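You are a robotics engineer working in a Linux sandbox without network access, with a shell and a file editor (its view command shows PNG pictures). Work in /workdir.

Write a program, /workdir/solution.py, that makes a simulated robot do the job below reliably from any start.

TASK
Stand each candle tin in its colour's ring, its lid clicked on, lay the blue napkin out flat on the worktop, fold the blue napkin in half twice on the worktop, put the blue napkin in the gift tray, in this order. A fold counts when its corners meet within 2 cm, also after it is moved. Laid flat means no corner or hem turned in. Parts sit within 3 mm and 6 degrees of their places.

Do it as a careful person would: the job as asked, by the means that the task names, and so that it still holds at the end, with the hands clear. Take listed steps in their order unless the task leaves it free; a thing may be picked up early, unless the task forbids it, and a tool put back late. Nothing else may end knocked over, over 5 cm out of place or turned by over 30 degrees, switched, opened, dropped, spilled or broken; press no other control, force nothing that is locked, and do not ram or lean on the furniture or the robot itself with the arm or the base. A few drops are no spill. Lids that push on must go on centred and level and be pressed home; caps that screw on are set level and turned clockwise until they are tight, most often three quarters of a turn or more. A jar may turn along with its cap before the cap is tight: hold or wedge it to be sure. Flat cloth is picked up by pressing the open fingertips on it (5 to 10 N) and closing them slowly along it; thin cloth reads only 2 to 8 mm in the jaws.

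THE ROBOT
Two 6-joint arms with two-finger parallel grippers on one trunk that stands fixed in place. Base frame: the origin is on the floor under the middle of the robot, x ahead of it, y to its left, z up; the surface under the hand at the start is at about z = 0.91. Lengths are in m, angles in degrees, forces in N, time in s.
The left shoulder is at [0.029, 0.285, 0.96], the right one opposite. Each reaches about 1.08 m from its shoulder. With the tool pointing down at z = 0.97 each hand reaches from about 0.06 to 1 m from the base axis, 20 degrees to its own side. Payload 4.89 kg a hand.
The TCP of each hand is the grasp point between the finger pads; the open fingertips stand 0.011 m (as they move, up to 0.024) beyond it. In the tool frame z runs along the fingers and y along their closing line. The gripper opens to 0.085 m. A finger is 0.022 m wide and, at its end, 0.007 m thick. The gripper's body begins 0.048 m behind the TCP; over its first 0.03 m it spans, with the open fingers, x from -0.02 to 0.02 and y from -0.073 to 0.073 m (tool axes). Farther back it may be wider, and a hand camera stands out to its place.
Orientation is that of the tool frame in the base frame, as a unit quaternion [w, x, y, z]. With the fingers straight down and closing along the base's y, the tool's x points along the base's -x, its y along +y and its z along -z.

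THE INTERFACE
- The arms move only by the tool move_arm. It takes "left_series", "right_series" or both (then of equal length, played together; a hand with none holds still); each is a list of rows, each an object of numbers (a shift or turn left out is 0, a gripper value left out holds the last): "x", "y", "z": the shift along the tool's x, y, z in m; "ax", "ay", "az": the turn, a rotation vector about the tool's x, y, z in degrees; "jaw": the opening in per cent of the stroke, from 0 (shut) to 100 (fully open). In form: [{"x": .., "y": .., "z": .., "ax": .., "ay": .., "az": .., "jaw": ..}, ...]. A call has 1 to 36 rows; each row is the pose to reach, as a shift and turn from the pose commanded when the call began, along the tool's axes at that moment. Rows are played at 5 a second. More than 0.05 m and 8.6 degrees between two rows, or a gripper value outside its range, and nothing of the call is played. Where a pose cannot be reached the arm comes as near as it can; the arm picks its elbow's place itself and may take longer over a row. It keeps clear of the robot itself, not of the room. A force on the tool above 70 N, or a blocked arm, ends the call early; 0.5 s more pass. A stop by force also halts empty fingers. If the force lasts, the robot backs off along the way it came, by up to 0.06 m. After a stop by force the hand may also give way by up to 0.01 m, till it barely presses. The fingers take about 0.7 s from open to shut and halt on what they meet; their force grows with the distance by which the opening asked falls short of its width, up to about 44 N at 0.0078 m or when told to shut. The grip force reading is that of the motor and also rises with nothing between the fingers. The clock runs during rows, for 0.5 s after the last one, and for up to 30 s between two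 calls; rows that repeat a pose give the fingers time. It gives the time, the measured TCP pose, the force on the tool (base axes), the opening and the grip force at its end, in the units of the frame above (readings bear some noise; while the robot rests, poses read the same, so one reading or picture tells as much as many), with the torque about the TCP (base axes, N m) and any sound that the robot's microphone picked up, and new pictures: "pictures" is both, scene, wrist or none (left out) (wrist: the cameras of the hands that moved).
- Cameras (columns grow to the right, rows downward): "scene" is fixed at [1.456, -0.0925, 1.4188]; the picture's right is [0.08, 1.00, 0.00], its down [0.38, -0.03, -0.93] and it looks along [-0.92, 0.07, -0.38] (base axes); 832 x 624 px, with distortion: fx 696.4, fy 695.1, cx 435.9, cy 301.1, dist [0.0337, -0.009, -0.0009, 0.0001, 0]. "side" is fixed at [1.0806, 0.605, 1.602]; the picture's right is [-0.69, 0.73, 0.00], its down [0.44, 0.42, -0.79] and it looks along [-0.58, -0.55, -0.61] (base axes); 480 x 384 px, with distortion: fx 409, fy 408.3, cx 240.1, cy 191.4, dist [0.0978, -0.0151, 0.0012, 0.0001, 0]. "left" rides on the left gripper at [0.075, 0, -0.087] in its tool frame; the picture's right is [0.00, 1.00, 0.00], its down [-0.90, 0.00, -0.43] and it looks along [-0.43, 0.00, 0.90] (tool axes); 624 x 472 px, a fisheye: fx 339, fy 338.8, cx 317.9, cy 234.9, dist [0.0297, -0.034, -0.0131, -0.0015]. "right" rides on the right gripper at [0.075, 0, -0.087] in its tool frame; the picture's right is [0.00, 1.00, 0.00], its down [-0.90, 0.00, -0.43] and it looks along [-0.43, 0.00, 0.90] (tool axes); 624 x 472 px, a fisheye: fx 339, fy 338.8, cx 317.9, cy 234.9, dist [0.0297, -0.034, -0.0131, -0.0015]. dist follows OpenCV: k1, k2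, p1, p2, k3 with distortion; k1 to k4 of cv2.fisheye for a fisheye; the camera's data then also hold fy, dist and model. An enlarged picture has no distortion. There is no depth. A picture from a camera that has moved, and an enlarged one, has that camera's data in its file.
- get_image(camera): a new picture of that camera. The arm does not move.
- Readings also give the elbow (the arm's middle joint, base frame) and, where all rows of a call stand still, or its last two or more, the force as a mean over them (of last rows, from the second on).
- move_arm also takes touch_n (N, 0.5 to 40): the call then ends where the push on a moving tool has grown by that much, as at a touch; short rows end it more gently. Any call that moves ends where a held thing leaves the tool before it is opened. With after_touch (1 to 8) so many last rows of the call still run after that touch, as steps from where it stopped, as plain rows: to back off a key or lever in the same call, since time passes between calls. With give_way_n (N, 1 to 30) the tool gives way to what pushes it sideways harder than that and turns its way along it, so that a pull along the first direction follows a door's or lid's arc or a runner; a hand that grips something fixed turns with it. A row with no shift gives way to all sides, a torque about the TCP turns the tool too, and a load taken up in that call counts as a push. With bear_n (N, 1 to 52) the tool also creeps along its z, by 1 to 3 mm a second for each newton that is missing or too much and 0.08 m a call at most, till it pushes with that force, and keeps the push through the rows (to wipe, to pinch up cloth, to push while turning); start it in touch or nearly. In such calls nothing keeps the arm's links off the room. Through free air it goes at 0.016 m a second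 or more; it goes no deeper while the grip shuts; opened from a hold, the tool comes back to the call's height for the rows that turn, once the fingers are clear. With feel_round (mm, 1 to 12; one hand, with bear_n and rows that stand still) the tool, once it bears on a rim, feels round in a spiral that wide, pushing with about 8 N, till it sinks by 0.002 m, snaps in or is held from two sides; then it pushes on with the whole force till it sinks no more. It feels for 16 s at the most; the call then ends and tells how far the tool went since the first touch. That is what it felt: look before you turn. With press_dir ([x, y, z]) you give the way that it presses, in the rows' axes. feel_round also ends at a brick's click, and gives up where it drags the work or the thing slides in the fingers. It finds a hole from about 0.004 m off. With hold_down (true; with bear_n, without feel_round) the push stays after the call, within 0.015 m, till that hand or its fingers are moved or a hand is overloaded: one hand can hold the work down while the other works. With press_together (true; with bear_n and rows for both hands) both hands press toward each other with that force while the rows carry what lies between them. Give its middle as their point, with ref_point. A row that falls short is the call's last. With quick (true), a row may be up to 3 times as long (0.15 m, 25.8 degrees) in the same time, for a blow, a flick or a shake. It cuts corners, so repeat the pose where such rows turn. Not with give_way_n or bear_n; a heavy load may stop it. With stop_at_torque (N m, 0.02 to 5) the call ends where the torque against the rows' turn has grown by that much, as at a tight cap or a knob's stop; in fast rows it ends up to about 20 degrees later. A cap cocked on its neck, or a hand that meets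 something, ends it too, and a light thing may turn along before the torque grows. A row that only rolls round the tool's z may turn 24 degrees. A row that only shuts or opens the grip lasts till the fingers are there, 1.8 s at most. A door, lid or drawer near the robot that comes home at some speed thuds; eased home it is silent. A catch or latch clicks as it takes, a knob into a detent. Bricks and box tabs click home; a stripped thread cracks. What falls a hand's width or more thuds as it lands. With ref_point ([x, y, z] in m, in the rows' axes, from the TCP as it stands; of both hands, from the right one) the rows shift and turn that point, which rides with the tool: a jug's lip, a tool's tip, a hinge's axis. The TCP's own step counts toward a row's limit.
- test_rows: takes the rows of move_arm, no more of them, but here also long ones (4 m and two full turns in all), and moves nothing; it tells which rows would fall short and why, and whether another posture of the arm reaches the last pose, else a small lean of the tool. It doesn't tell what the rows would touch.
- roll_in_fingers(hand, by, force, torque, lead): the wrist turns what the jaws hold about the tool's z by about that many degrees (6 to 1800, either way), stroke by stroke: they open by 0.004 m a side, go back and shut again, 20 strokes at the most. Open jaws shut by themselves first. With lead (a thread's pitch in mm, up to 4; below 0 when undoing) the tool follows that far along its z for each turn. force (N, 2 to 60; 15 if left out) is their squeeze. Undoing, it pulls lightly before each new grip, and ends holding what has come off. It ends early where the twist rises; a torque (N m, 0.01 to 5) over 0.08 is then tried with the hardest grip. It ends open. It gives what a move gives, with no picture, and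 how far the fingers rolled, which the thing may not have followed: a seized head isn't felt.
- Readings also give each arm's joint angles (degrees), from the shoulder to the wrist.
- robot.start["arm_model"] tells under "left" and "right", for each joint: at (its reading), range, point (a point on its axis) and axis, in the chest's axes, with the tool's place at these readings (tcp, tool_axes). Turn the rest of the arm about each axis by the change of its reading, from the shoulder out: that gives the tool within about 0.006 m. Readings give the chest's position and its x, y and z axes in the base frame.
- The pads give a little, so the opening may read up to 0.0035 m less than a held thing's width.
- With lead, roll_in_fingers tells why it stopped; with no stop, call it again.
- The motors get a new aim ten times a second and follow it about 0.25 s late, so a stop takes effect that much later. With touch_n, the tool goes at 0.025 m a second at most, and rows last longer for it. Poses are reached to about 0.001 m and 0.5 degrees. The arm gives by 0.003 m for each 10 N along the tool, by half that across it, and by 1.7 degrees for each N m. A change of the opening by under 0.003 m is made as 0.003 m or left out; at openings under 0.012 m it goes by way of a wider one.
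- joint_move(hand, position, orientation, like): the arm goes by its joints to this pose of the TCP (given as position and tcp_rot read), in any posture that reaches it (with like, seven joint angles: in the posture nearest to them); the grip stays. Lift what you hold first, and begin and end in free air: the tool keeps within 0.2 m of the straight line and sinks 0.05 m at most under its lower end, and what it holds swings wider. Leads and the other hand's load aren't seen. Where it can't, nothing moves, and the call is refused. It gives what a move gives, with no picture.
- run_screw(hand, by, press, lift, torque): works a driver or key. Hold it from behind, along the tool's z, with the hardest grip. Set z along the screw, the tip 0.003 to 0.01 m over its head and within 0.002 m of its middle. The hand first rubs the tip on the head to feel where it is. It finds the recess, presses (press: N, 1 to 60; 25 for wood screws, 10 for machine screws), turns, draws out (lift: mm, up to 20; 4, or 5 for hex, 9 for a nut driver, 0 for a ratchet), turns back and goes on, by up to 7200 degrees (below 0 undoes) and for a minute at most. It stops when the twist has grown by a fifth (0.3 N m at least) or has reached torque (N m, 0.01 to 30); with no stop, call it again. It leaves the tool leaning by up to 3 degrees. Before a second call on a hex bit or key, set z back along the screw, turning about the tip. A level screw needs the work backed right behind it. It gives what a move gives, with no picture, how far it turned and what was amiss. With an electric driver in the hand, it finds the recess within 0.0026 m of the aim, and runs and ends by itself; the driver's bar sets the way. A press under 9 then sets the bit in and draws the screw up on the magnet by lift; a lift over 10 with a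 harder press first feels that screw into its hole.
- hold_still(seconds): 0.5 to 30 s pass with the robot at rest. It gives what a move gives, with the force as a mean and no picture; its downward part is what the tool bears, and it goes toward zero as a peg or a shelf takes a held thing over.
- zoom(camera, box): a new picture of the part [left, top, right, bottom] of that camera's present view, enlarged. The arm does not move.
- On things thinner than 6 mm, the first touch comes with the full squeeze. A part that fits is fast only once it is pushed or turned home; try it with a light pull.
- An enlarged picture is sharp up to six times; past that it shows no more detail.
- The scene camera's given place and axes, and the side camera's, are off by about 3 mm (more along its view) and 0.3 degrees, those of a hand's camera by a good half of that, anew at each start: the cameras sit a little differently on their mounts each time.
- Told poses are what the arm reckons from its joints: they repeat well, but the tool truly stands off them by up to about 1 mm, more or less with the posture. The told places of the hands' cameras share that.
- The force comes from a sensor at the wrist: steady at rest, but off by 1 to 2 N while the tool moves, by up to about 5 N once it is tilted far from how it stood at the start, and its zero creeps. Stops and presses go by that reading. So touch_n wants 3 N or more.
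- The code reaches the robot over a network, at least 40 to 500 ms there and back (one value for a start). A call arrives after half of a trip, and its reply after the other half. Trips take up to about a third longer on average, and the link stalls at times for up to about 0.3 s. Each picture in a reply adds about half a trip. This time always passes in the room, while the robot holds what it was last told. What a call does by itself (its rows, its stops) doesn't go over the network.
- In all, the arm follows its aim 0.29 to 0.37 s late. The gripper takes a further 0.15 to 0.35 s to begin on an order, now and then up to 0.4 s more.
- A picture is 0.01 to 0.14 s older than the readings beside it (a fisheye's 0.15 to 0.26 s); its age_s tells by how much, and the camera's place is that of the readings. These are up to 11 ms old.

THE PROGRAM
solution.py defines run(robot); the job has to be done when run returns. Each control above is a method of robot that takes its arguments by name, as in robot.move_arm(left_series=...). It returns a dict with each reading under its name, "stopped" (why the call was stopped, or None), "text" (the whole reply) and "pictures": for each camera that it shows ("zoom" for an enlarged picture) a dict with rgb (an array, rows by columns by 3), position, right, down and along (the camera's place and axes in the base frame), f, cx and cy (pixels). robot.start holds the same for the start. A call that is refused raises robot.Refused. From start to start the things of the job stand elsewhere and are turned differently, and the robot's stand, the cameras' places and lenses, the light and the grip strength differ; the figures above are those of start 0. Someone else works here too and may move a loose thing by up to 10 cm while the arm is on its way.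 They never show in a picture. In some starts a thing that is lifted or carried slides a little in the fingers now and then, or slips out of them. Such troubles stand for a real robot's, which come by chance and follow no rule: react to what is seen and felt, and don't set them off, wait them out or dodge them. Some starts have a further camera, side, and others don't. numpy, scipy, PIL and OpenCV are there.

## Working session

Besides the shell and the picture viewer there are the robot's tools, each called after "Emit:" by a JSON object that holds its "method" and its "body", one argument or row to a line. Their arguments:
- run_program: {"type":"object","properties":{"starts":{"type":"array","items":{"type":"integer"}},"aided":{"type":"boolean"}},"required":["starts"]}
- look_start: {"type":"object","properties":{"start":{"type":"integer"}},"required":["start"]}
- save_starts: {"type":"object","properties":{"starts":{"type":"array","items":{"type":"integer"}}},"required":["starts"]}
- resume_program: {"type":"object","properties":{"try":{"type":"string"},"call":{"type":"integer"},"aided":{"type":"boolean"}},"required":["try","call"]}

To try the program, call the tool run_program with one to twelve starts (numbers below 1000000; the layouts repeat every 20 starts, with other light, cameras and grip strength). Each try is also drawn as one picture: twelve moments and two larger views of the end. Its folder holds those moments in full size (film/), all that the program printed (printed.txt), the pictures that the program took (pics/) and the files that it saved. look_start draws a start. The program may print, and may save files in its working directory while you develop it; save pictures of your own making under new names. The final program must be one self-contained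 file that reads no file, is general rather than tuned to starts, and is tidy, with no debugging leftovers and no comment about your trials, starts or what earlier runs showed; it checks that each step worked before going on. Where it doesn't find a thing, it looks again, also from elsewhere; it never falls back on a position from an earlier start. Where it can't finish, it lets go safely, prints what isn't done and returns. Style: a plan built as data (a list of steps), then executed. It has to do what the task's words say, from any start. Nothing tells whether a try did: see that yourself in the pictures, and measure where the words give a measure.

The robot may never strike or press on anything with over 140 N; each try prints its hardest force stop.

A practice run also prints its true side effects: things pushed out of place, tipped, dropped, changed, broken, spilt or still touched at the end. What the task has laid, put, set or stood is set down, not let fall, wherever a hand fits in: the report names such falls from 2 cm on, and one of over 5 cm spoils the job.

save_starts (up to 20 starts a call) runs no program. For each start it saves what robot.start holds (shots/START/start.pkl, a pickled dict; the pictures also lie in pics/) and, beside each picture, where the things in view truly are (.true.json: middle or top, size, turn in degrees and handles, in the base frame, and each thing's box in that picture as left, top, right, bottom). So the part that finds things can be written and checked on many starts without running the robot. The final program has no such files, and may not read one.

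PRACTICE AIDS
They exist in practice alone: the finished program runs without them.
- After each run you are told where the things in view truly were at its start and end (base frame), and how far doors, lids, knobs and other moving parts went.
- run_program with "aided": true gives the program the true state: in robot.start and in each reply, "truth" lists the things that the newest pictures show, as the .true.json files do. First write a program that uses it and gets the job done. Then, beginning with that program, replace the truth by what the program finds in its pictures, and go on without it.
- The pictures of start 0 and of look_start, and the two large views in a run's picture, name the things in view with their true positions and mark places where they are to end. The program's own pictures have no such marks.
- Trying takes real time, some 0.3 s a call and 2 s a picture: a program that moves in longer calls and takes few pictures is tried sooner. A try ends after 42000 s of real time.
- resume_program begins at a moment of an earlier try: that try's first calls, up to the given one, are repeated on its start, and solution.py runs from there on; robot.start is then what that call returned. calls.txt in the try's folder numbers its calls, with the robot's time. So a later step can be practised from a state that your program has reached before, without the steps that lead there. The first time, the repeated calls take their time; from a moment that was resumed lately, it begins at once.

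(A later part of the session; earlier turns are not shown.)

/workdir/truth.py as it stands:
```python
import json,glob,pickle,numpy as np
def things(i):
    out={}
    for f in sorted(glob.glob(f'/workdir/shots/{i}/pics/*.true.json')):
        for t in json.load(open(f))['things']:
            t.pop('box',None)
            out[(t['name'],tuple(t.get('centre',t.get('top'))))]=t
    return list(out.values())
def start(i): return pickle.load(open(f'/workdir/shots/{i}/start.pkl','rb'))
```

```bash
cd /workdir; cat > geo.py <<'E'
import numpy as np, cv2
def project(pic, P):
    P=np.asarray(P,float); d=P-pic['position']
    x=d@pic['right']; y=d@pic['down']; z=d@pic['along']
    fy=pic.get('fy',pic['f']); k=pic.get('dist')
    if pic.get('model')=='fisheye':
        r=np.hypot(x,y); th=np.arctan2(r,z); t2=th*th
        td=th*(1+t2*(k[0]+t2*(k[1]+t2*(k[2]+t2*k[3]))))
        td=np.where(th>1.25,10,td)
        s=td/np.maximum(r,1e-9); a,b=x*s,y*s
    else:
        z=np.maximum(z,1e-6)
        a,b=x/z,y/z
        if k is not None:
            r2=np.minimum(a*a+b*b,2.0); g=1+r2*(k[0]+r2*(k[1]+r2*k[4]))
            a,b=a*g+2*k[2]*a*b+k[3]*(r2+2*a*a), b*g+k[2]*(r2+2*b*b)+2*k[3]*a*b
    return np.stack([pic['f']*a+pic['cx'],fy*b+pic['cy']],-1)
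def ortho(pic,x0,x1,y0,y1,z,res):
    xs=np.arange(x1,x0,-res); ys=np.arange(y1,y0,-res)
    X,Y=np.meshgrid(xs,ys,indexing='ij')
    uv=project(pic,np.stack([X,Y,np.full_like(X,z)],-1)).astype(np.float32)
    return cv2.remap(pic['rgb'],uv[...,0],uv[...,1],cv2.INTER_CUBIC)
E
python3 -c "
from truth import *
from geo import *
ims=[]
for i in range(20):
    s=start(i); T=things(i); n=[t for t in T if 'napkin' in t['name']][0]
    c=n['centre']; best=None
    cam=min(['left','right'],key=lambda k:abs(s['pictures'][k]['position'][1]-c[1])+abs(s['pictures'][k]['position'][0]+0.12-c[0]))
    im=ortho(s['pictures'][cam],c[0]-.15,c[0]+.1499,c[1]-.15,c[1]+.1499,0.915,0.0008)[:,:,::-1].copy()
    for k,p in enumerate(n['own_corners']):
        q=(int((c[1]+.15-p[1])/.0008),int((c[0]+.15-p[0])/.0008))
        cv2.circle(im,q,4,(0,0,255),-1); cv2.putText(im,'%d:%d'%(k,(p[2]-.91)*1000),q,0,.5,(0,0,255),1)
    cv2.putText(im,str(i),(5,25),0,1,(0,0,255),2)
    ims.append(im)
    print(i,s['left_position'],s['right_position'],s['pictures']['left']['f'],s['pictures']['right']['f'],s['pictures']['left']['rgb'].shape)
cv2.imwrite('v/nap.jpg',np.vstack([np.hstack(ims[r*5:r*5+5]) for r in range(4)]))
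"
```

```text
0 [0.5325, 0.1744, 1.1544] [0.4407, -0.1753, 1.241] 339.0 339.0 (472, 624, 3)
1 [0.526, 0.1918, 1.205] [0.5767, -0.2988, 1.1789] 339.0 339.0 (472, 624, 3)
2 [0.453, 0.1394, 1.1976] [0.5389, -0.3447, 1.1973] 339.0 339.0 (472, 624, 3)
3 [0.5776, 0.3385, 1.1734] [0.4521, -0.1423, 1.2388] 339.0 339.0 (472, 624, 3)
4 [0.6093, 0.3322, 1.1612] [0.4511, -0.145, 1.2084] 339.0 339.0 (472, 624, 3)
5 [0.5399, 0.1506, 1.1617] [0.4756, -0.2964, 1.2042] 339.0 339.0 (472, 624, 3)
6 [0.4525, 0.1402, 1.2298] [0.6027, -0.3792, 1.1732] 339.0 339.0 (472, 624, 3)
7 [0.5672, 0.3136, 1.1647] [0.525, -0.1942, 1.1581] 339.0 339.0 (472, 624, 3)
8 [0.441, 0.1739, 1.233] [0.4854, -0.2801, 1.1928] 339.0 339.0 (472, 624, 3)
9 [0.5232, 0.2, 1.1761] [0.4816, -0.2871, 1.2181] 339.0 339.0 (472, 624, 3)
10 [0.4891, 0.2735, 1.1809] [0.4505, -0.1471, 1.226] 339.0 339.0 (472, 624, 3)
11 [0.3838, 0.0574, 1.2027] [0.4561, -0.3258, 1.2327] 339.0 339.0 (472, 624, 3)
12 [0.3775, 0.0906, 1.226] [0.5919, -0.3409, 1.1625] 339.0 339.0 (472, 624, 3)
13 [0.4606, 0.1134, 1.1977] [0.4221, -0.2172, 1.2454] 339.0 339.0 (472, 624, 3)
14 [0.4626, 0.1048, 1.173] [0.4661, -0.3114, 1.2487] 339.0 339.0 (472, 624, 3)
15 [0.3741, 0.1026, 1.248] [0.4759, -0.2958, 1.2313] 339.0 339.0 (472, 624, 3)
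16 [0.4731, 0.2993, 1.2343] [0.4382, -0.1824, 1.2339] 339.0 339.0 (472, 624, 3)
17 [0.4444, 0.1663, 1.2384] [0.4373, -0.1829, 1.252] 339.0 339.0 (472, 624, 3)
18 [0.48, 0.2899, 1.1484] [0.5262, -0.1923, 1.184] 339.0 339.0 (472, 624, 3)
19 [0.4587, 0.1191, 1.183] [0.4859, -0.2794, 1.2513] 339.0 339.0 (472, 624, 3)
```

View /workdir/v/nap.jpg

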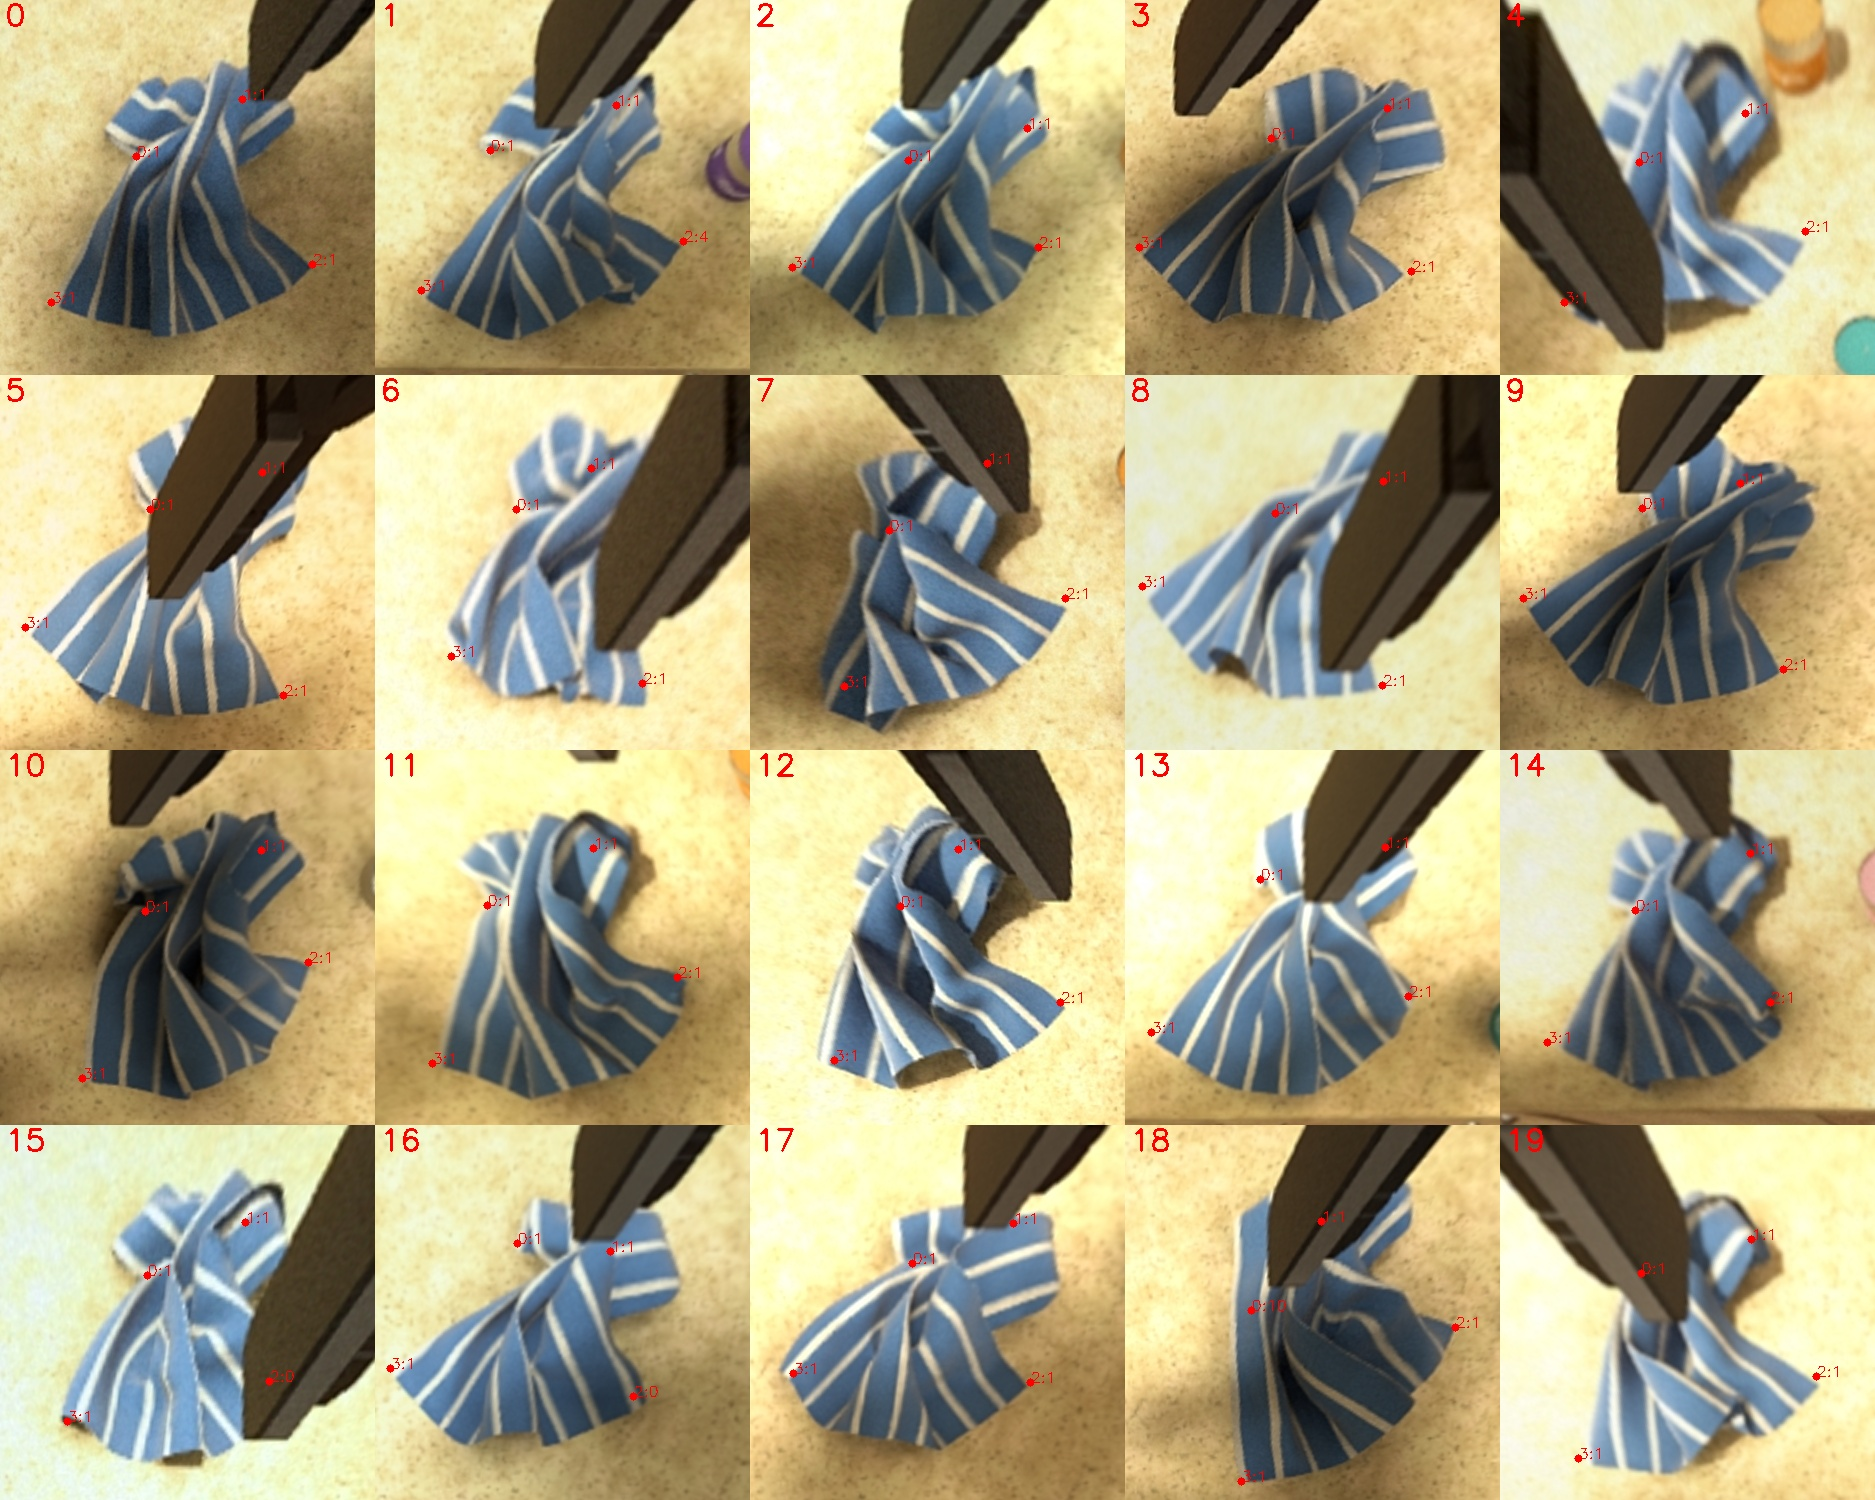

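```bash
cd /workdir; python3 -c "
from truth import *
for i in range(20):
    s=start(i); print(i,s['chest position'],s['arm_model']['left']['point'][0],s['arm_model']['right']['point'][0],s['left_tcp_rot'],s['right_tcp_rot'],s['left_width'], round(s['pictures']['scene']['f']))
" | head -8
mkdir -p dev; cat > dev/xlib.py <<'E'
import time, pickle
import numpy as np, cv2
from scipy.spatial.transform import Rotation as Rot
HANDS=('left','right')
DOWN=Rot.from_quat([0,1,0,0])
def down(yaw=0.0,pitch=0.0,roll=0.0):
    return Rot.from_euler('z',yaw,degrees=True)*Rot.from_euler('y',pitch,degrees=True)*Rot.from_euler('x',roll,degrees=True)*DOWN
class Rig:
    def __init__(s,robot):
        s.robot=robot; s.last=dict(robot.start); s.jaw={h:None for h in HANDS}
    def note(s,r):
        s.last.update(r); return r
    def pos(s,h): return np.array(s.last[h+'_position'],float)
    def rot(s,h):
        w,x,y,z=s.last[h+'_tcp_rot']; return Rot.from_quat([x,y,z,w])
    def row(s,h,p,R,jaw=None):
        R0=s.rot(h); d=R0.inv().apply(p-s.pos(h)); a=(R0.inv()*R).as_rotvec(degrees=True)
        r=dict(x=d[0],y=d[1],z=d[2],ax=a[0],ay=a[1],az=a[2])
        if jaw is not None: r['jaw']=jaw
        return {k:float(v) for k,v in r.items()}
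    def play(s,paths,**kw):
        n=max(len(p) for p in paths.values()); r=None
        for i in range(0,n,36):
            a={h+'_series':[s.row(h,*p[min(j,len(p)-1)]) for j in range(i,min(n,i+36))] for h,p in paths.items()}
            r=s.note(s.robot.move_arm(**a,**kw))
            if r['stopped']: break
        return r
    def go(s,step=0.04,jaw=None,hold=0,**kw):
        goals={h:kw.pop(h) for h in HANDS if h in kw}
        goals={h:(g if isinstance(g,list) else [g]) for h,g in goals.items()}
        cur={h:(s.pos(h),s.rot(h)) for h in goals}; paths={h:[] for h in goals}
        for k in range(max(len(g) for g in goals.values())):
            nxt={}
            for h,g in goals.items():
                p,R=g[min(k,len(g)-1)]; nxt[h]=(np.array(p,float),cur[h][1] if R is None else R)
            n=max(max(int(np.ceil(np.linalg.norm(nxt[h][0]-cur[h][0])/step)),int(np.ceil(np.degrees((cur[h][1].inv()*nxt[h][1]).magnitude())/8)),1) for h in goals)
            for h in goals:
                (p0,R0),(p1,R1)=cur[h],nxt[h]; v=(R0.inv()*R1).as_rotvec()
                paths[h]+=[(p0+(p1-p0)*j/n,R0*Rot.from_rotvec(v*j/n),jaw) for j in range(1,n+1)]
            cur=nxt
        for h in goals: paths[h]+=[paths[h][-1]]*hold
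        return s.play(paths,**kw)
    def pic(s,h):
        return s.robot.get_image(camera=h)['pictures'][h]
    def zoom(s,h,box):
        return s.robot.zoom(camera=h,box=[int(b) for b in box])['pictures']['zoom']
    def show(s,tag,h=None):
        for k in ([h] if h else HANDS):
            print(tag,k,'t',s.last['t'],'p',s.last[k+'_position'],'F',s.last[k+'_contact_force'],'w',s.last[k+'_width'],s.last[k+'_finger_force'],'stop',s.last['stopped'])
def dump(name,o): pickle.dump(o,open(name+'.pkl','wb'))
def find(r,name): return [t for t in r['truth'] if t['name']==name]
E
cat > dev/e1.py <<'E'
def run(robot):
    g=Rig(robot); t0=time.time()
    print(type(robot.start['truth']), str(robot.start['truth'])[:600])
    r=g.go(left=([0.64,0.52,1.08],down()),right=([0.64,-0.30,1.18],down()),pictures='wrist')
    print(r['text'][:1500]); print(time.time()-t0)
    dump('a',r)
    z=robot.zoom(camera='left',box=[160,0,480,242]); print(z['text'][:600]); print({k:(v if k!='rgb' else v.shape) for k,v in z['pictures']['zoom'].items()}); dump('z',z)
    print(time.time()-t0)
    r=g.go(left=([0.64,0.52,1.08],down()),right=([0.56,-0.19,0.99],down()),pictures='wrist'); g.show('b'); dump('b',r)
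    r=g.go(left=([0.66,0.06,1.22],down()),right=([0.56,-0.33,1.0],down()),pictures='wrist'); g.show('c'); dump('c',r)
    r=g.go(left=([0.66,0.06,1.22],down()),right=([0.56,-0.33,1.0],down()),jaw=0,hold=4,pictures='wrist'); g.show('d'); dump('d',r)
    print(time.time()-t0)
    print(robot.test_rows(left_series=[dict(x=-0.3,z=0.25)])['text'])
E
cat dev/xlib.py dev/e1.py > solution.py
```

```text
0 [0.0, 0.0001, 0.9601] [0.06, 0.42, 0.0] [0.06, -0.42, 0.0] [0.0, 0.0, 1.0, 0.0] [0.001, 0.0, 1.0, 0.0] 0.0853 696
1 [0.0002, 0.0001, 0.9601] [0.06, 0.42, 0.0] [0.06, -0.42, 0.0] [0.0, 0.001, 1.0, 0.0] [0.0, 0.0, 1.0, 0.0] 0.0852 845
2 [-0.0001, -0.0001, 0.9599] [0.06, 0.42, 0.0] [0.06, -0.42, 0.0] [0.0, 0.0, 1.0, 0.0] [0.0, 0.0, 1.0, 0.0] 0.0851 666
3 [0.0001, -0.0001, 0.9601] [0.06, 0.42, 0.0] [0.06, -0.42, 0.0] [0.0, 0.0, 1.0, 0.0] [0.0, 0.0, 1.0, 0.0] 0.0851 784
4 [-0.0, 0.0002, 0.9599] [0.06, 0.42, 0.0] [0.06, -0.42, 0.0] [0.001, 0.0, 1.0, -0.001] [0.0, -0.001, 1.0, 0.0] 0.0853 638
5 [0.0, 0.0001, 0.9602] [0.06, 0.42, 0.0] [0.06, -0.42, 0.0] [0.0, 0.0, 1.0, 0.0] [0.0, 0.0, 1.0, 0.0] 0.0853 863
6 [-0.0, 0.0001, 0.96] [0.06, 0.42, 0.0] [0.06, -0.42, 0.0] [0.0, 0.001, 1.0, 0.0] [-0.001, -0.001, 1.0, -0.001] 0.0852 662
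7 [0.0, -0.0001, 0.96] [0.06, 0.42, 0.0] [0.06, -0.42, 0.0] [-0.001, 0.0, 1.0, 0.0] [0.0, 0.0, 1.0, 0.0] 0.0853 678
```

Emit:
{"method": "run_program", "body": {
  "starts": [0],
  "aided": true
}}

```text
start 0: the program ran to its end; ended at 13 s after 6 calls; force stops 0; side effects: none; picture: runs/002_start0/film.png
truly, at the start (base frame, m): candle tin middle [0.53, -0.453, 0.927], turned -87.0 degrees; candle tin middle [0.504, -0.334, 0.927], turned 94.0 degrees; candle tin middle [0.674, -0.12, 0.927], turned -10.0 degrees; candle tin middle [0.695, -0.254, 0.927], turned 95.0 degrees; tin lid middle [0.529, -0.182, 0.916], turned -97.0 degrees; tin lid middle [0.582, -0.378, 0.916], turned -171.0 degrees; tin lid middle [0.614, -0.256, 0.916], turned -176.0 degrees; tin lid middle [0.674, -0.404, 0.916], turned 171.0 degrees; blue napkin middle [0.613, 0.075, 0.928], its own corners [[0.638, 0.116, 0.911], [0.683, 0.031, 0.911], [0.551, -0.025, 0.911], [0.521, 0.184, 0.911]], 30% lying open; worktop top [0.85, 0.12, 0.91], turned -90.0 degrees; gift tray top [0.605, 0.364, 0.914], turned -90.0 degrees; scallop shell middle [0.776, 0.316, 0.919], turned -134.0 degrees; gift tray middle [0.605, 0.44, 0.922], turned -90.0 degrees; whelk shell middle [0.76, 0.372, 0.923], turned 64.0 degrees; whelk shell middle [0.835, 0.325, 0.926], turned 69.0 degrees; cockle shell middle [0.76, 0.422, 0.921], turned -74.0 degrees
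truly, at the end (base frame, m): candle tin middle [0.53, -0.453, 0.927], turned -87.0 degrees; candle tin middle [0.504, -0.334, 0.927], turned 94.0 degrees; candle tin middle [0.674, -0.12, 0.927], turned -10.0 degrees; candle tin middle [0.695, -0.254, 0.927], turned 95.0 degrees; tin lid middle [0.529, -0.182, 0.916], turned -97.0 degrees; tin lid middle [0.582, -0.378, 0.916], turned -171.0 degrees; tin lid middle [0.614, -0.256, 0.916], turned -176.0 degrees; tin lid middle [0.674, -0.404, 0.916], turned 171.0 degrees; blue napkin middle [0.613, 0.075, 0.928], its own corners [[0.638, 0.116, 0.911], [0.683, 0.031, 0.911], [0.551, -0.025, 0.911], [0.521, 0.184, 0.911]], 30% lying open; worktop top [0.85, 0.12, 0.91], turned -90.0 degrees; gift tray top [0.605, 0.364, 0.914], turned -90.0 degrees; top linen drawer unit drawer middle [0.692, -0.255, 0.776], slid to -0.0 (shut 0.0, open 0.475); tea towel middle [0.84, -0.325, 0.913], its own corners [[0.726, -0.492, 0.911], [0.731, -0.49, 0.913], [0.73, -0.483, 0.914], [0.73, -0.479, 0.916]], 27% lying open; scallop shell middle [0.776, 0.316, 0.919], turned -134.0 degrees; whelk shell middle [0.835, 0.325, 0.926], turned 69.0 degrees; whelk shell middle [0.76, 0.372, 0.923], turned 64.0 degrees
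truly, parts that move: kitchen scale tare button slides from 0 (shut) to 2 (open) mm: -0 at the start, -0 to -0 on the way, -0 at the end; top linen drawer unit drawer slides from 0 (shut) to 475 (open) mm: -0 at the start, -0 to -0 on the way, -0 at the end
<class 'list'> [{'name': 'candle tin', 'centre': [0.53, -0.453, 0.927], 'size': [0.05, 0.05, 0.034], 'yaw': -87.0, 'tilt': 0, 'foot_top_z': [0.91, 0.944]}, {'name': 'candle tin', 'centre': [0.504, -0.334, 0.927], 'size': [0.05, 0.05, 0.034], 'yaw': 94.0, 'tilt': 0, 'foot_top_z': [0.91, 0.944]}, {'name': 'candle tin', 'centre': [0.674, -0.12, 0.927], 'size': [0.05, 0.05, 0.034], 'yaw': -10.0, 'tilt': 0, 'foot_top_z': [0.91, 0.944]}, {'name': 'candle tin', 'centre': [0.695, -0.254, 0.927], 'size': [0.05, 0.05, 0.034], 'yaw': 95.0, 'tilt': 0, 'foot_top_z': [0.91, 0.944]}, {'name': 'tin lid', 'centre': [0.529, -
t: 2.8
left_position: [0.6399, 0.52, 1.0803]
left_tcp_rot: [0.0, 0.0, 1.0, -0.001]
left_contact_force: [0.3, 0.2, 0.2]
left_moment: [-0.02, 0.01, 0.0]
left_width: 0.0853
left_finger_force: 0.1
left_joint angles: [-23.0, 11.6, 0.0, 86.3, 97.8, 89.9, -23.0]
left_elbow: [0.1409, 0.447, 1.3761]
right_position: [0.6404, -0.3005, 1.1804]
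right_tcp_rot: [0.001, 0.0, 1.0, 0.001]
right_contact_force: [-0.3, 0.0, 0.3]
right_moment: [0.0, -0.06, 0.0]
right_width: 0.0853
right_finger_force: 0.0
right_joint angles: [-1.4, 11.9, 0.0, 71.3, 83.2, 89.9, -1.5]
right_elbow: [0.1482, -0.415, 1.376]
left joints allow a turn about the tool's z of: [150.0, -190.0]
right joints allow a turn about the tool's z of: [170.0, -170.0]
chest position: [-0.0001, -0.0, 0.9601]
chest axes: [[1.0, 0.0001, 0.0001], [-0.0001, 1.0, 0.0001], [-0.0001, -0.0001, 1.0]]
6.8921263217926025
1.47 times; it has an f, cx and cy of its own
{'position': array([0.5647, 0.5197, 1.1677]), 'right': array([-9.e-04,  1.e+00,  2.e-04]), 'down': array([9.025e-01, 8.000e-04, 4.307e-01]), 'along': array([ 4.307e-01,  6.000e-04, -9.025e-01]), 'f': 497.4, 'cx': 306.7, 'cy': 536.1, 'age_s': 0.235, 'rgb': (624, 624, 3)}
8.487102270126343
b left t 5.2 p [0.6399, 0.5201, 1.0799] F [0.1, -0.4, 0.2] w 0.0853 0.0 stop None
b right t 5.2 p [0.5595, -0.1896, 0.9895] F [-0.2, -0.2, 0.3] w 0.0853 0.1 stop None
c left t 9.7 p [0.6611, 0.0605, 1.219] F [-0.5, 0.0, 0.1] w 0.0853 0.0 stop None
c right t 9.7 p [0.5597, -0.3302, 0.9995] F [-0.5, 0.0, 0.4] w 0.0853 0.1 stop None
d left t 12.5 p [0.6595, 0.0596, 1.2199] F [-0.1, 0.0, 0.1] w 0.0 33.6 stop None
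d right t 12.5 p [0.56, -0.3301, 1.0] F [0.1, 0.5, 0.3] w 0.0 26.5 stop None
29.961936473846436
left hand would fall short: row 1 (row 1: joint 3 at its end (1 is at the shoulder); short by 0.179 m and 0.0 degrees; no clear posture reaches the last pose from here)
```

```bash
cd /workdir; ls -R runs/002_start0 | head -50; cat runs/002_start0/calls.txt | cut -c1-200; python3 -c "
import pickle,cv2,numpy as np
L=lambda n:pickle.load(open(f'runs/002_start0/{n}.pkl','rb'))['pictures']
ims=[L('a')['left']['rgb'],L('z')['zoom']['rgb'][76:548],L('a')['right']['rgb'],L('b')['right']['rgb'],L('c')['left']['rgb'],L('d')['left']['rgb']]
cv2.imwrite('v/t.jpg',np.vstack([np.hstack(ims[:3]),np.hstack(ims[3:])])[:,:,::-1])
"
```

```text
runs/002_start0:
a.pkl
b.pkl
c.pkl
calls.txt
d.pkl
film
film.png
pics
printed.txt
solution.py
z.pkl

runs/002_start0/film:
00_0s.png
01_0s.png
02_5s.png
03_5s.png
04_5s.png
05_5s.png
06_12s.png
07_12s.png
08_12s.png
09_12s.png
10_13s.png
11_13s.png

runs/002_start0/pics:
000_left.json
000_left.png
000_right.json
000_right.png
000_scene.json
000_scene.png
000_side.json
000_side.png
001_left.json
001_left.png
001_right.json
001_right.png
002_zoom.json
002_zoom.png
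003_left.json
003_left.png
003_right.json
003_right.png
005_left.json
005_left.png
005_right.json
005_right.png
1 2.8 s move_arm
2 3.1 s zoom
3 5.2 s move_arm
4 9.7 s move_arm
5 12.5 s move_arm
6 12.8 s test_rows
```

View /workdir/v/t.jpg

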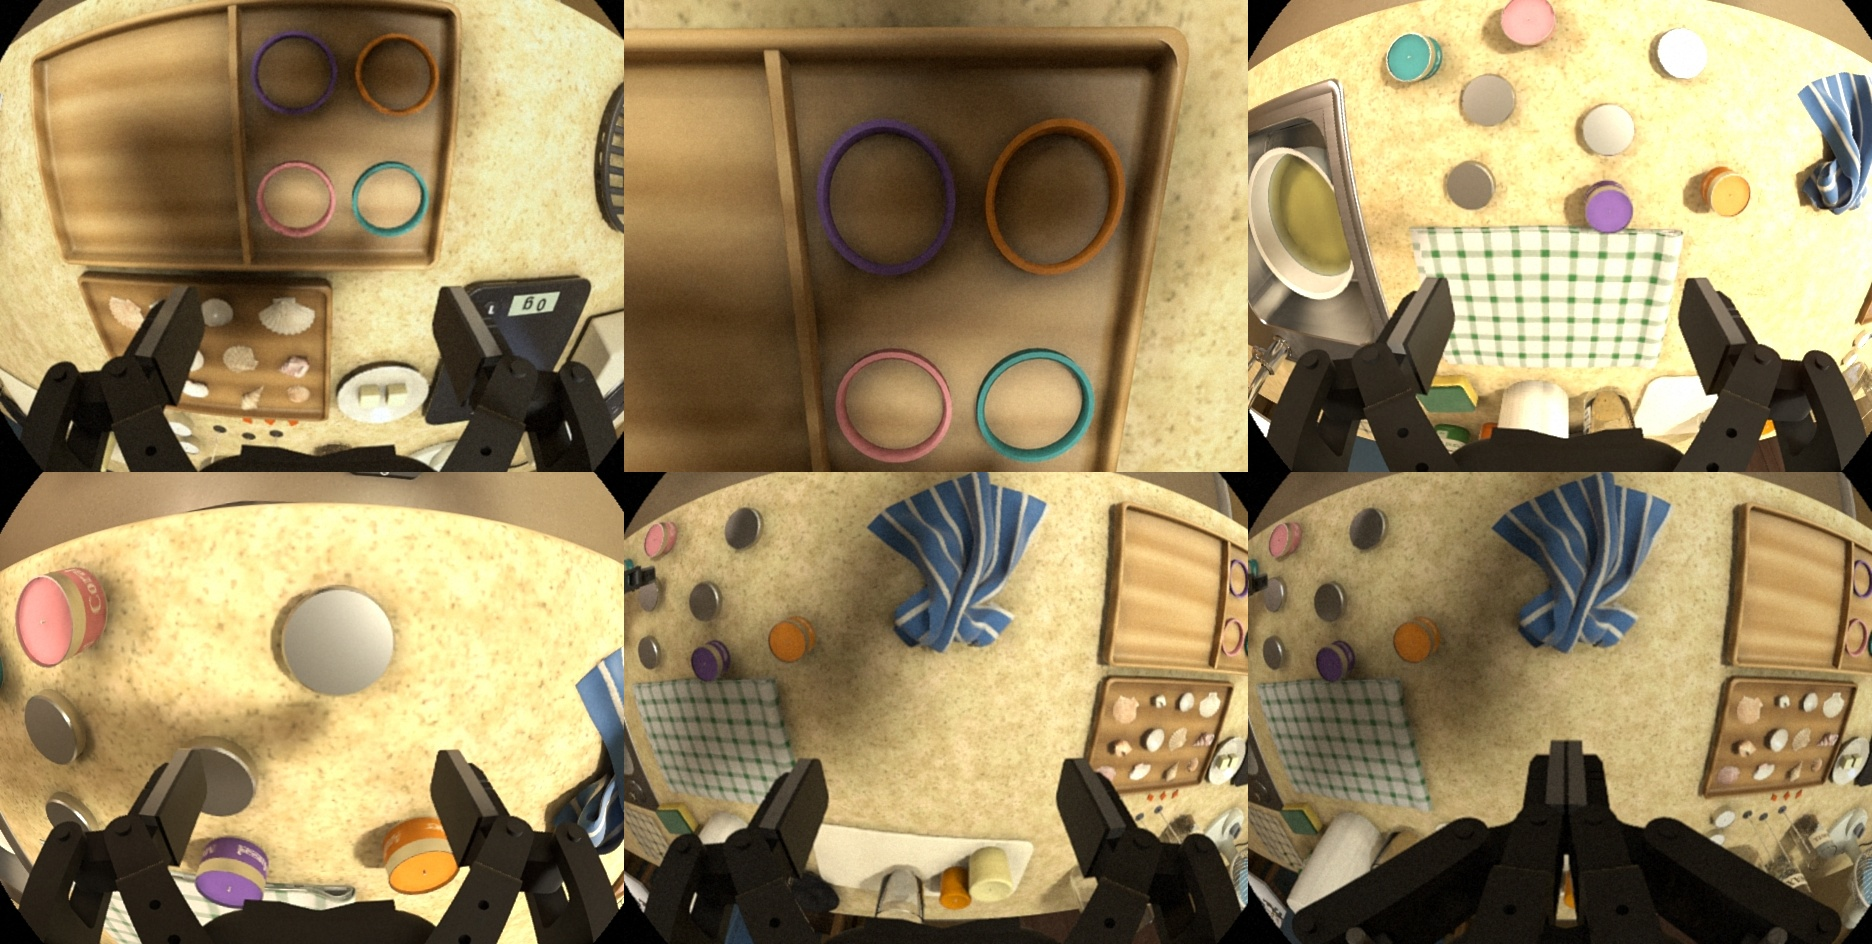

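```bash
cd /workdir; python3 -c "
import pickle,cv2,numpy as np
from geo import *
L=lambda n:pickle.load(open(f'runs/002_start0/{n}.pkl','rb'))['pictures']
z=L('z')['zoom']
ims=[]
for h in (0.914,0.922):
    im=ortho(z,0.50,0.69,0.44,0.63,h,0.0002)[:,:,::-1].copy()
    im=np.clip(im.astype(float)*1.5,0,255).astype(np.uint8)
    for k in range(0,950,50):
        cv2.line(im,(k,0),(k,12),(255,255,255),1); cv2.line(im,(0,k),(12,k),(255,255,255),1)
    ims.append(im)
cv2.imwrite('v/t.jpg',np.hstack(ims))
"
```

```text
(no output)
```

View /workdir/v/t.jpg

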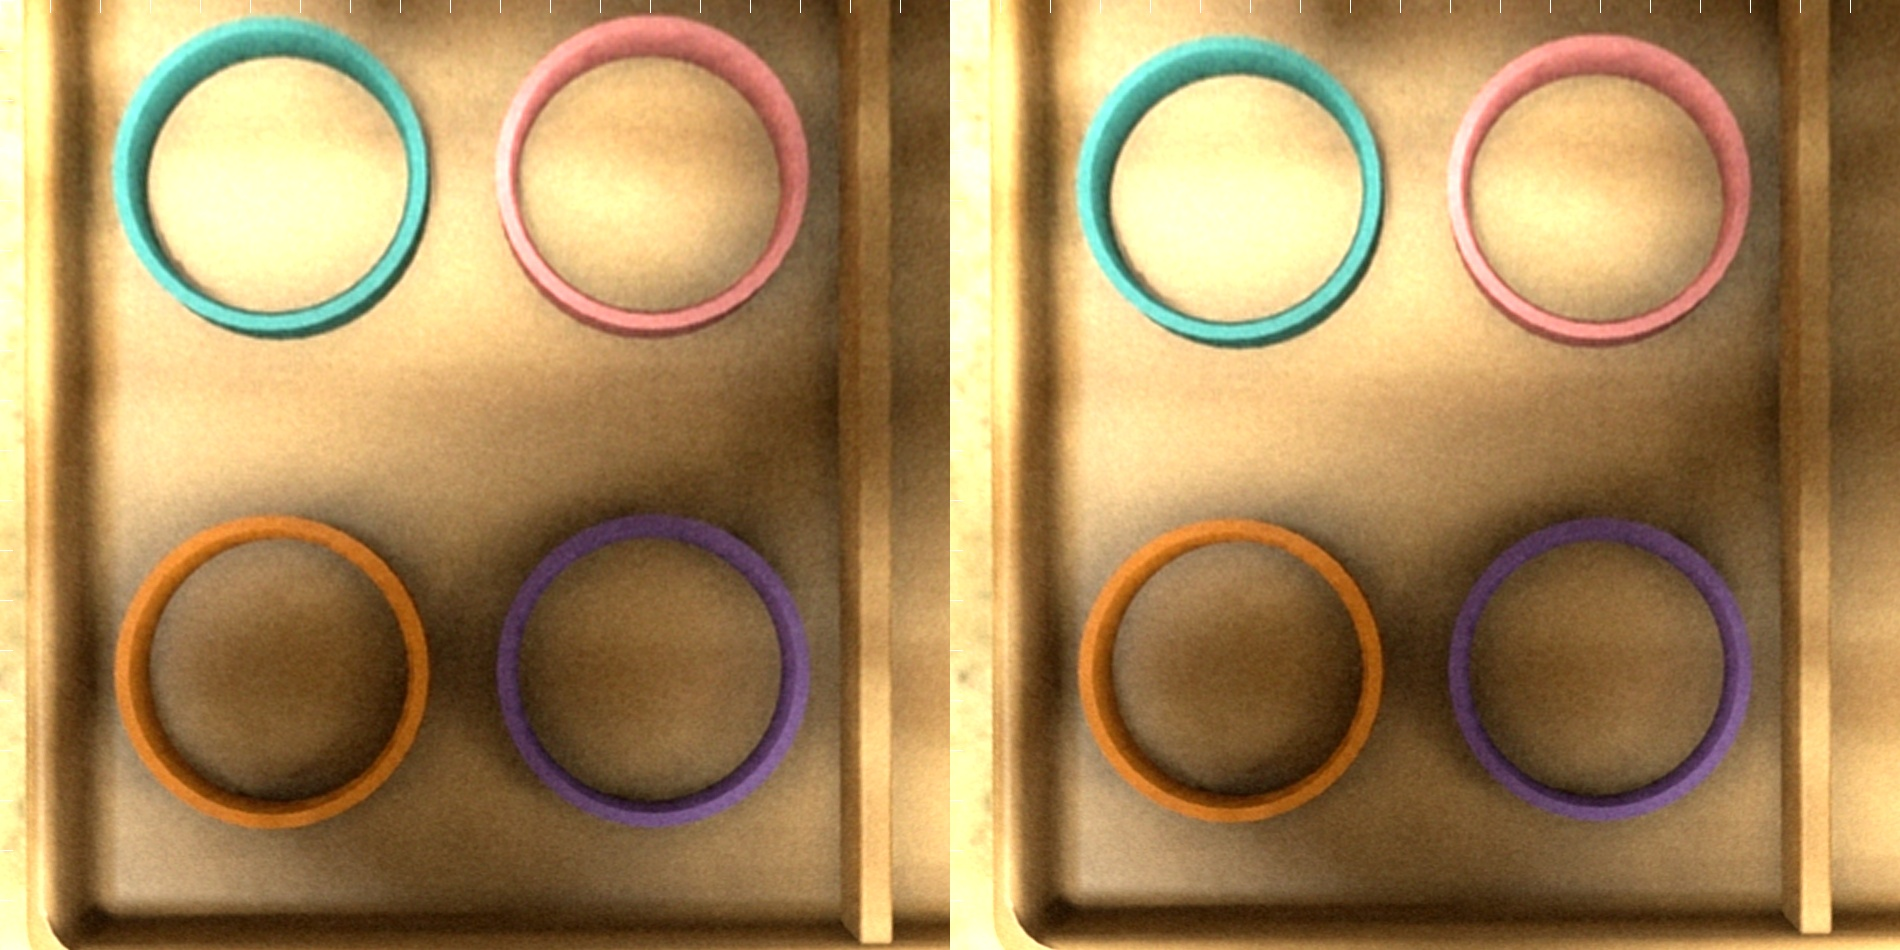

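```bash
cd /workdir; cat >> dev/xlib.py <<'E'
TZ=0.91
def tip(w):
    s=-0.087+w/2/0.057
    return 0.011+0.057*(np.sqrt(1-s*s)-0.755)
def pct(w): return float(np.clip(w/0.085*100,0,100))
def unit(v): v=np.array(v,float); return v/np.linalg.norm(v)
def nap(r): return find(r,'blue napkin')[0]
def yaw_for(d,near=0):
    a=np.degrees(np.arctan2(d[1],d[0]))-90
    return (a-near+90)%180-90+near
def snap(g,cam='scene',at=None,half=130):
    r=g.robot.get_image(camera=cam)
    n=[t for t in r.get('truth',[]) if t['name']=='blue napkin']
    if n: print('   nap',n[0]['own_corners'],n[0]['lies_open'],n[0]['top_z'])
    return r
def pinch(g,h,xy,yaw,w=0.04,F=7,n=8,pitch=0):
    R=down(yaw,pitch)
    g.go(**{h:([xy[0],xy[1],TZ+tip(w)+0.012],R)},jaw=pct(w),hold=1)
    g.go(**{h:([xy[0],xy[1],TZ+tip(w)-0.004],R)},step=0.005,touch_n=3); g.show('touch',h)
    rows=[dict(jaw=pct(w))]*3+[dict(jaw=pct(w*(1-k/n))) for k in range(1,n+1)]+[dict(jaw=0.0)]*3
    r=g.note(g.robot.move_arm(**{h+'_series':rows},bear_n=F,pictures='wrist')); g.show('pinched',h)
    return r
E
cat > dev/e2.py <<'E'
def run(robot):
    g=Rig(robot); t0=time.time()
    C=np.array(nap(robot.start)['own_corners'])[:,:2]; c=np.array(nap(robot.start)['centre'])[:2]
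    print(C)
    dl=unit([0.73,-0.68]) ; dl=unit(c-C[3]); dr=unit(c-C[2])
    pl=C[3]+dl*0.035; pr=C[2]+dr*0.035
    yl=yaw_for(dl); yr=yaw_for(dr); print(yl,yr)
    g.go(left=([*pl,1.0],down(yl)),right=([pr[0],pr[1]-0.15,1.05],down(yr)),jaw=pct(0.04),pictures='wrist')
    r=pinch(g,'left',pl,yl); print(r['text'][:300]); print(r['text'][-400:]); snap(g)
    g.go(right=([*pr,1.0],down(yr)))
    r=pinch(g,'right',pr,yr); snap(g)
    print('real',time.time()-t0)
    m=(pl+pr)/2
    g.go(left=([*pl,1.0],None),right=([*pr,1.0],None),step=0.02,pictures='wrist'); g.show('up'); snap(g)
    g.go(left=([m[0]+.1,m[1]+0.11,1.28],down(-45)),right=([m[0]+.1,m[1]-0.11,1.28],down(45)),step=0.03,pictures='wrist'); g.show('up'); snap(g)
    for hw in (0.12,0.13,0.14):
        g.go(left=([m[0]+.1,m[1]+hw,1.28],None),right=([m[0]+.1,m[1]-hw,1.28],None),step=0.005,hold=3); g.show('wide %f'%hw); snap(g)
    print('real',time.time()-t0)
E
cat dev/xlib.py dev/e2.py > solution.py
cat > sheet.py <<'E'
import sys,glob,cv2,numpy as np,os,re
# usage: sheet.py rundir regex [cols] [width] [from] [to]
d=sorted(glob.glob('/workdir/runs/'+sys.argv[1]+'*'))[-1]
fs=[f for f in sorted(glob.glob(d+'/pics/*.png')+glob.glob(d+'/*.jpg')) if re.search(sys.argv[2],os.path.basename(f))]
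cols=int(sys.argv[3]) if len(sys.argv)>3 else 4; W=int(sys.argv[4]) if len(sys.argv)>4 else 400
if len(sys.argv)>5: fs=fs[int(sys.argv[5]):int(sys.argv[6]) if len(sys.argv)>6 else None]
ims=[]
for f in fs:
    im=cv2.imread(f); im=cv2.resize(im,(W,int(W*im.shape[0]/im.shape[1])),interpolation=cv2.INTER_AREA)
    cv2.putText(im,os.path.basename(f)[:-4],(3,14),0,.5,(0,0,255),1); ims.append(im)
H=max(i.shape[0] for i in ims); ims=[np.pad(i,((0,H-i.shape[0]),(0,0),(0,0))) for i in ims]
while len(ims)%cols: ims.append(ims[0]*0)
cv2.imwrite('/workdir/v/t.jpg',np.vstack([np.hstack(ims[r:r+cols]) for r in range(0,len(ims),cols)]))
print(d,len(fs))
E
```

```text
(no output)
```

Emit:
{"method": "run_program", "body": {
  "starts": [2],
  "aided": true
}}

```text
start 2: the program ran to its end; ended at 37 s after 20 calls; force stops 0; side effects: gf napkin is still touched; picture: runs/003_start2/film.png
truly, at the start (base frame, m): candle tin middle [0.471, -0.304, 0.927], turned -1.0 degrees; candle tin middle [0.487, -0.403, 0.927], turned -79.0 degrees; candle tin middle [0.596, -0.226, 0.927], turned 100.0 degrees; candle tin middle [0.63, -0.377, 0.927], turned 138.0 degrees; tin lid middle [0.523, -0.505, 0.916], turned -105.0 degrees; tin lid middle [0.462, -0.605, 0.916], turned -31.0 degrees; tin lid middle [0.63, -0.483, 0.916], turned 169.0 degrees; tin lid middle [0.615, -0.579, 0.916], turned -132.0 degrees; blue napkin middle [0.568, -0.054, 0.927], its own corners [[0.59, -0.031, 0.911], [0.615, -0.126, 0.911], [0.52, -0.135, 0.911], [0.504, 0.062, 0.911]], 30% lying open; worktop top [0.8, 0.02, 0.91], turned -90.0 degrees; gift tray top [0.555, 0.264, 0.914], turned -90.0 degrees; gift tray middle [0.555, 0.34, 0.922], turned -90.0 degrees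; tea towel middle [0.79, -0.425, 0.913], its own corners [[0.676, -0.592, 0.911], [0.681, -0.59, 0.913], [0.68, -0.583, 0.914], [0.68, -0.579, 0.916]], 27% lying open; whelk shell middle [0.71, 0.272, 0.923], turned 64.0 degrees; scallop shell middle [0.726, 0.216, 0.919], turned -134.0 degrees; cockle shell middle [0.71, 0.322, 0.921], turned -74.0 degrees
truly, at the end (base frame, m): candle tin middle [0.471, -0.304, 0.927], turned -1.0 degrees; candle tin middle [0.487, -0.403, 0.927], turned -79.0 degrees; candle tin middle [0.596, -0.226, 0.927], turned 100.0 degrees; candle tin middle [0.63, -0.377, 0.927], turned 138.0 degrees; tin lid middle [0.523, -0.505, 0.916], turned -105.0 degrees; tin lid middle [0.462, -0.605, 0.916], turned -31.0 degrees; tin lid middle [0.63, -0.483, 0.916], turned 169.0 degrees; tin lid middle [0.615, -0.579, 0.916], turned -132.0 degrees; blue napkin middle [0.617, 0.114, 1.096], its own corners [[0.685, 0.13, 1.032], [0.551, 0.098, 0.916], [0.599, 0.181, 1.035], [0.636, 0.114, 1.242]], 15% lying open; worktop top [0.8, 0.02, 0.91], turned -90.0 degrees; gift tray top [0.555, 0.264, 0.914], turned -90.0 degrees; scallop shell middle [0.726, 0.216, 0.919], turned -134.0 degrees; whelk shell middle [0.71, 0.272, 0.923], turned 64.0 degrees; whelk shell middle [0.785, 0.225, 0.926], turned 69.0 degrees; cockle shell middle [0.771, 0.278, 0.922], turned -137.0 degrees; cockle shell middle [0.71, 0.322, 0.921], turned -74.0 degrees
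 89.8, 34.5]
right_elbow: [0.0661, -0.4131, 1.3849]
left joints allow a turn about the tool's z of: [230.0, -120.0]
chest position: [-0.0003, -0.0001, 0.9599]
chest axes: [[1.0, 0.0, 0.0002], [0.0, 1.0, 0.0], [-0.0002, 0.0, 1.0]]
   nap [[0.591, -0.027, 0.911], [0.611, -0.125, 0.911], [0.519, -0.135, 0.911], [0.515, 0.044, 0.91]] 0.29 0.97
touch right t 15.7 p [0.5381, -0.105, 0.9339] F [0.0, -0.3, 2.0] w 0.0399 0.7 stop stopped in row 4 (right hand): the force on the tool changed by as much as was asked; the commanded pose now lies on the row's line, as far along as the tool got
pinched right t 25.0 p [0.5383, -0.1044, 0.9352] F [1.3, 0.5, 8.4] w 0.0046 4.9 stop None
   nap [[0.591, -0.027, 0.911], [0.611, -0.125, 0.911], [0.527, -0.124, 0.912], [0.513, 0.044, 0.911]] 0.29 0.964
real 228.35171604156494
up left t 26.9 p [0.5211, 0.0312, 0.9994] F [0.3, -0.5, -0.5] w 0.0019 34.5 stop stopped in row 4 (right hand): the held thing left the tool; the commanded pose is now the measured one
up right t 26.9 p [0.5378, -0.1054, 0.9961] F [0.1, 0.0, 0.0] w 0.0 28.6 stop stopped in row 4 (right hand): the held thing left the tool; the commanded pose is now the measured one
   nap [[0.591, -0.026, 0.911], [0.607, -0.123, 0.911], [0.512, -0.138, 0.911], [0.512, 0.039, 0.962]] 0.3 0.996
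up left t 30.3 p [0.629, 0.0734, 1.2806] F [-0.1, -0.1, -0.5] w 0.0019 35.0 stop None
up right t 30.3 p [0.6293, -0.1468, 1.2802] F [0.2, -0.3, 0.0] w 0.0 28.3 stop None
   nap [[0.69, 0.085, 1.029], [0.546, 0.074, 0.917], [0.594, 0.144, 1.035], [0.636, 0.084, 1.243]] 0.16 1.273
wide 0.120000 left t 32.4 p [0.6293, 0.0831, 1.2801] F [0.3, -0.4, -0.4] w 0.0019 35.1 stop None
wide 0.120000 right t 32.4 p [0.6298, -0.1569, 1.2798] F [-0.2, 0.2, 0.1] w 0.0 28.1 stop None
   nap [[0.687, 0.108, 1.031], [0.543, 0.072, 0.918], [0.598, 0.167, 1.036], [0.636, 0.094, 1.242]] 0.15 1.272
wide 0.130000 left t 34.5 p [0.6297, 0.0928, 1.2798] F [0.2, -0.3, -0.2] w 0.0019 34.6 stop None
wide 0.130000 right t 34.5 p [0.6293, -0.1672, 1.28] F [0.1, 0.2, 0.1] w 0.0 28.2 stop None
   nap [[0.686, 0.121, 1.032], [0.549, 0.085, 0.916], [0.599, 0.17, 1.034], [0.636, 0.104, 1.242]] 0.14 1.272
wide 0.140000 left t 36.7 p [0.6291, 0.1033, 1.2805] F [0.0, -0.4, -0.3] w 0.0019 35.0 stop None
wide 0.140000 right t 36.7 p [0.6294, -0.1768, 1.28] F [-0.3, 0.1, -0.2] w 0.0 28.0 stop None
   nap [[0.684, 0.131, 1.032], [0.549, 0.098, 0.917], [0.6, 0.179, 1.035], [0.636, 0.114, 1.242]] 0.15 1.272
real 333.9552068710327
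```

```bash
cd /workdir; python3 sheet.py 003 '^(?!000)' 4 440
```

```text
/workdir/runs/003_start2 15
```

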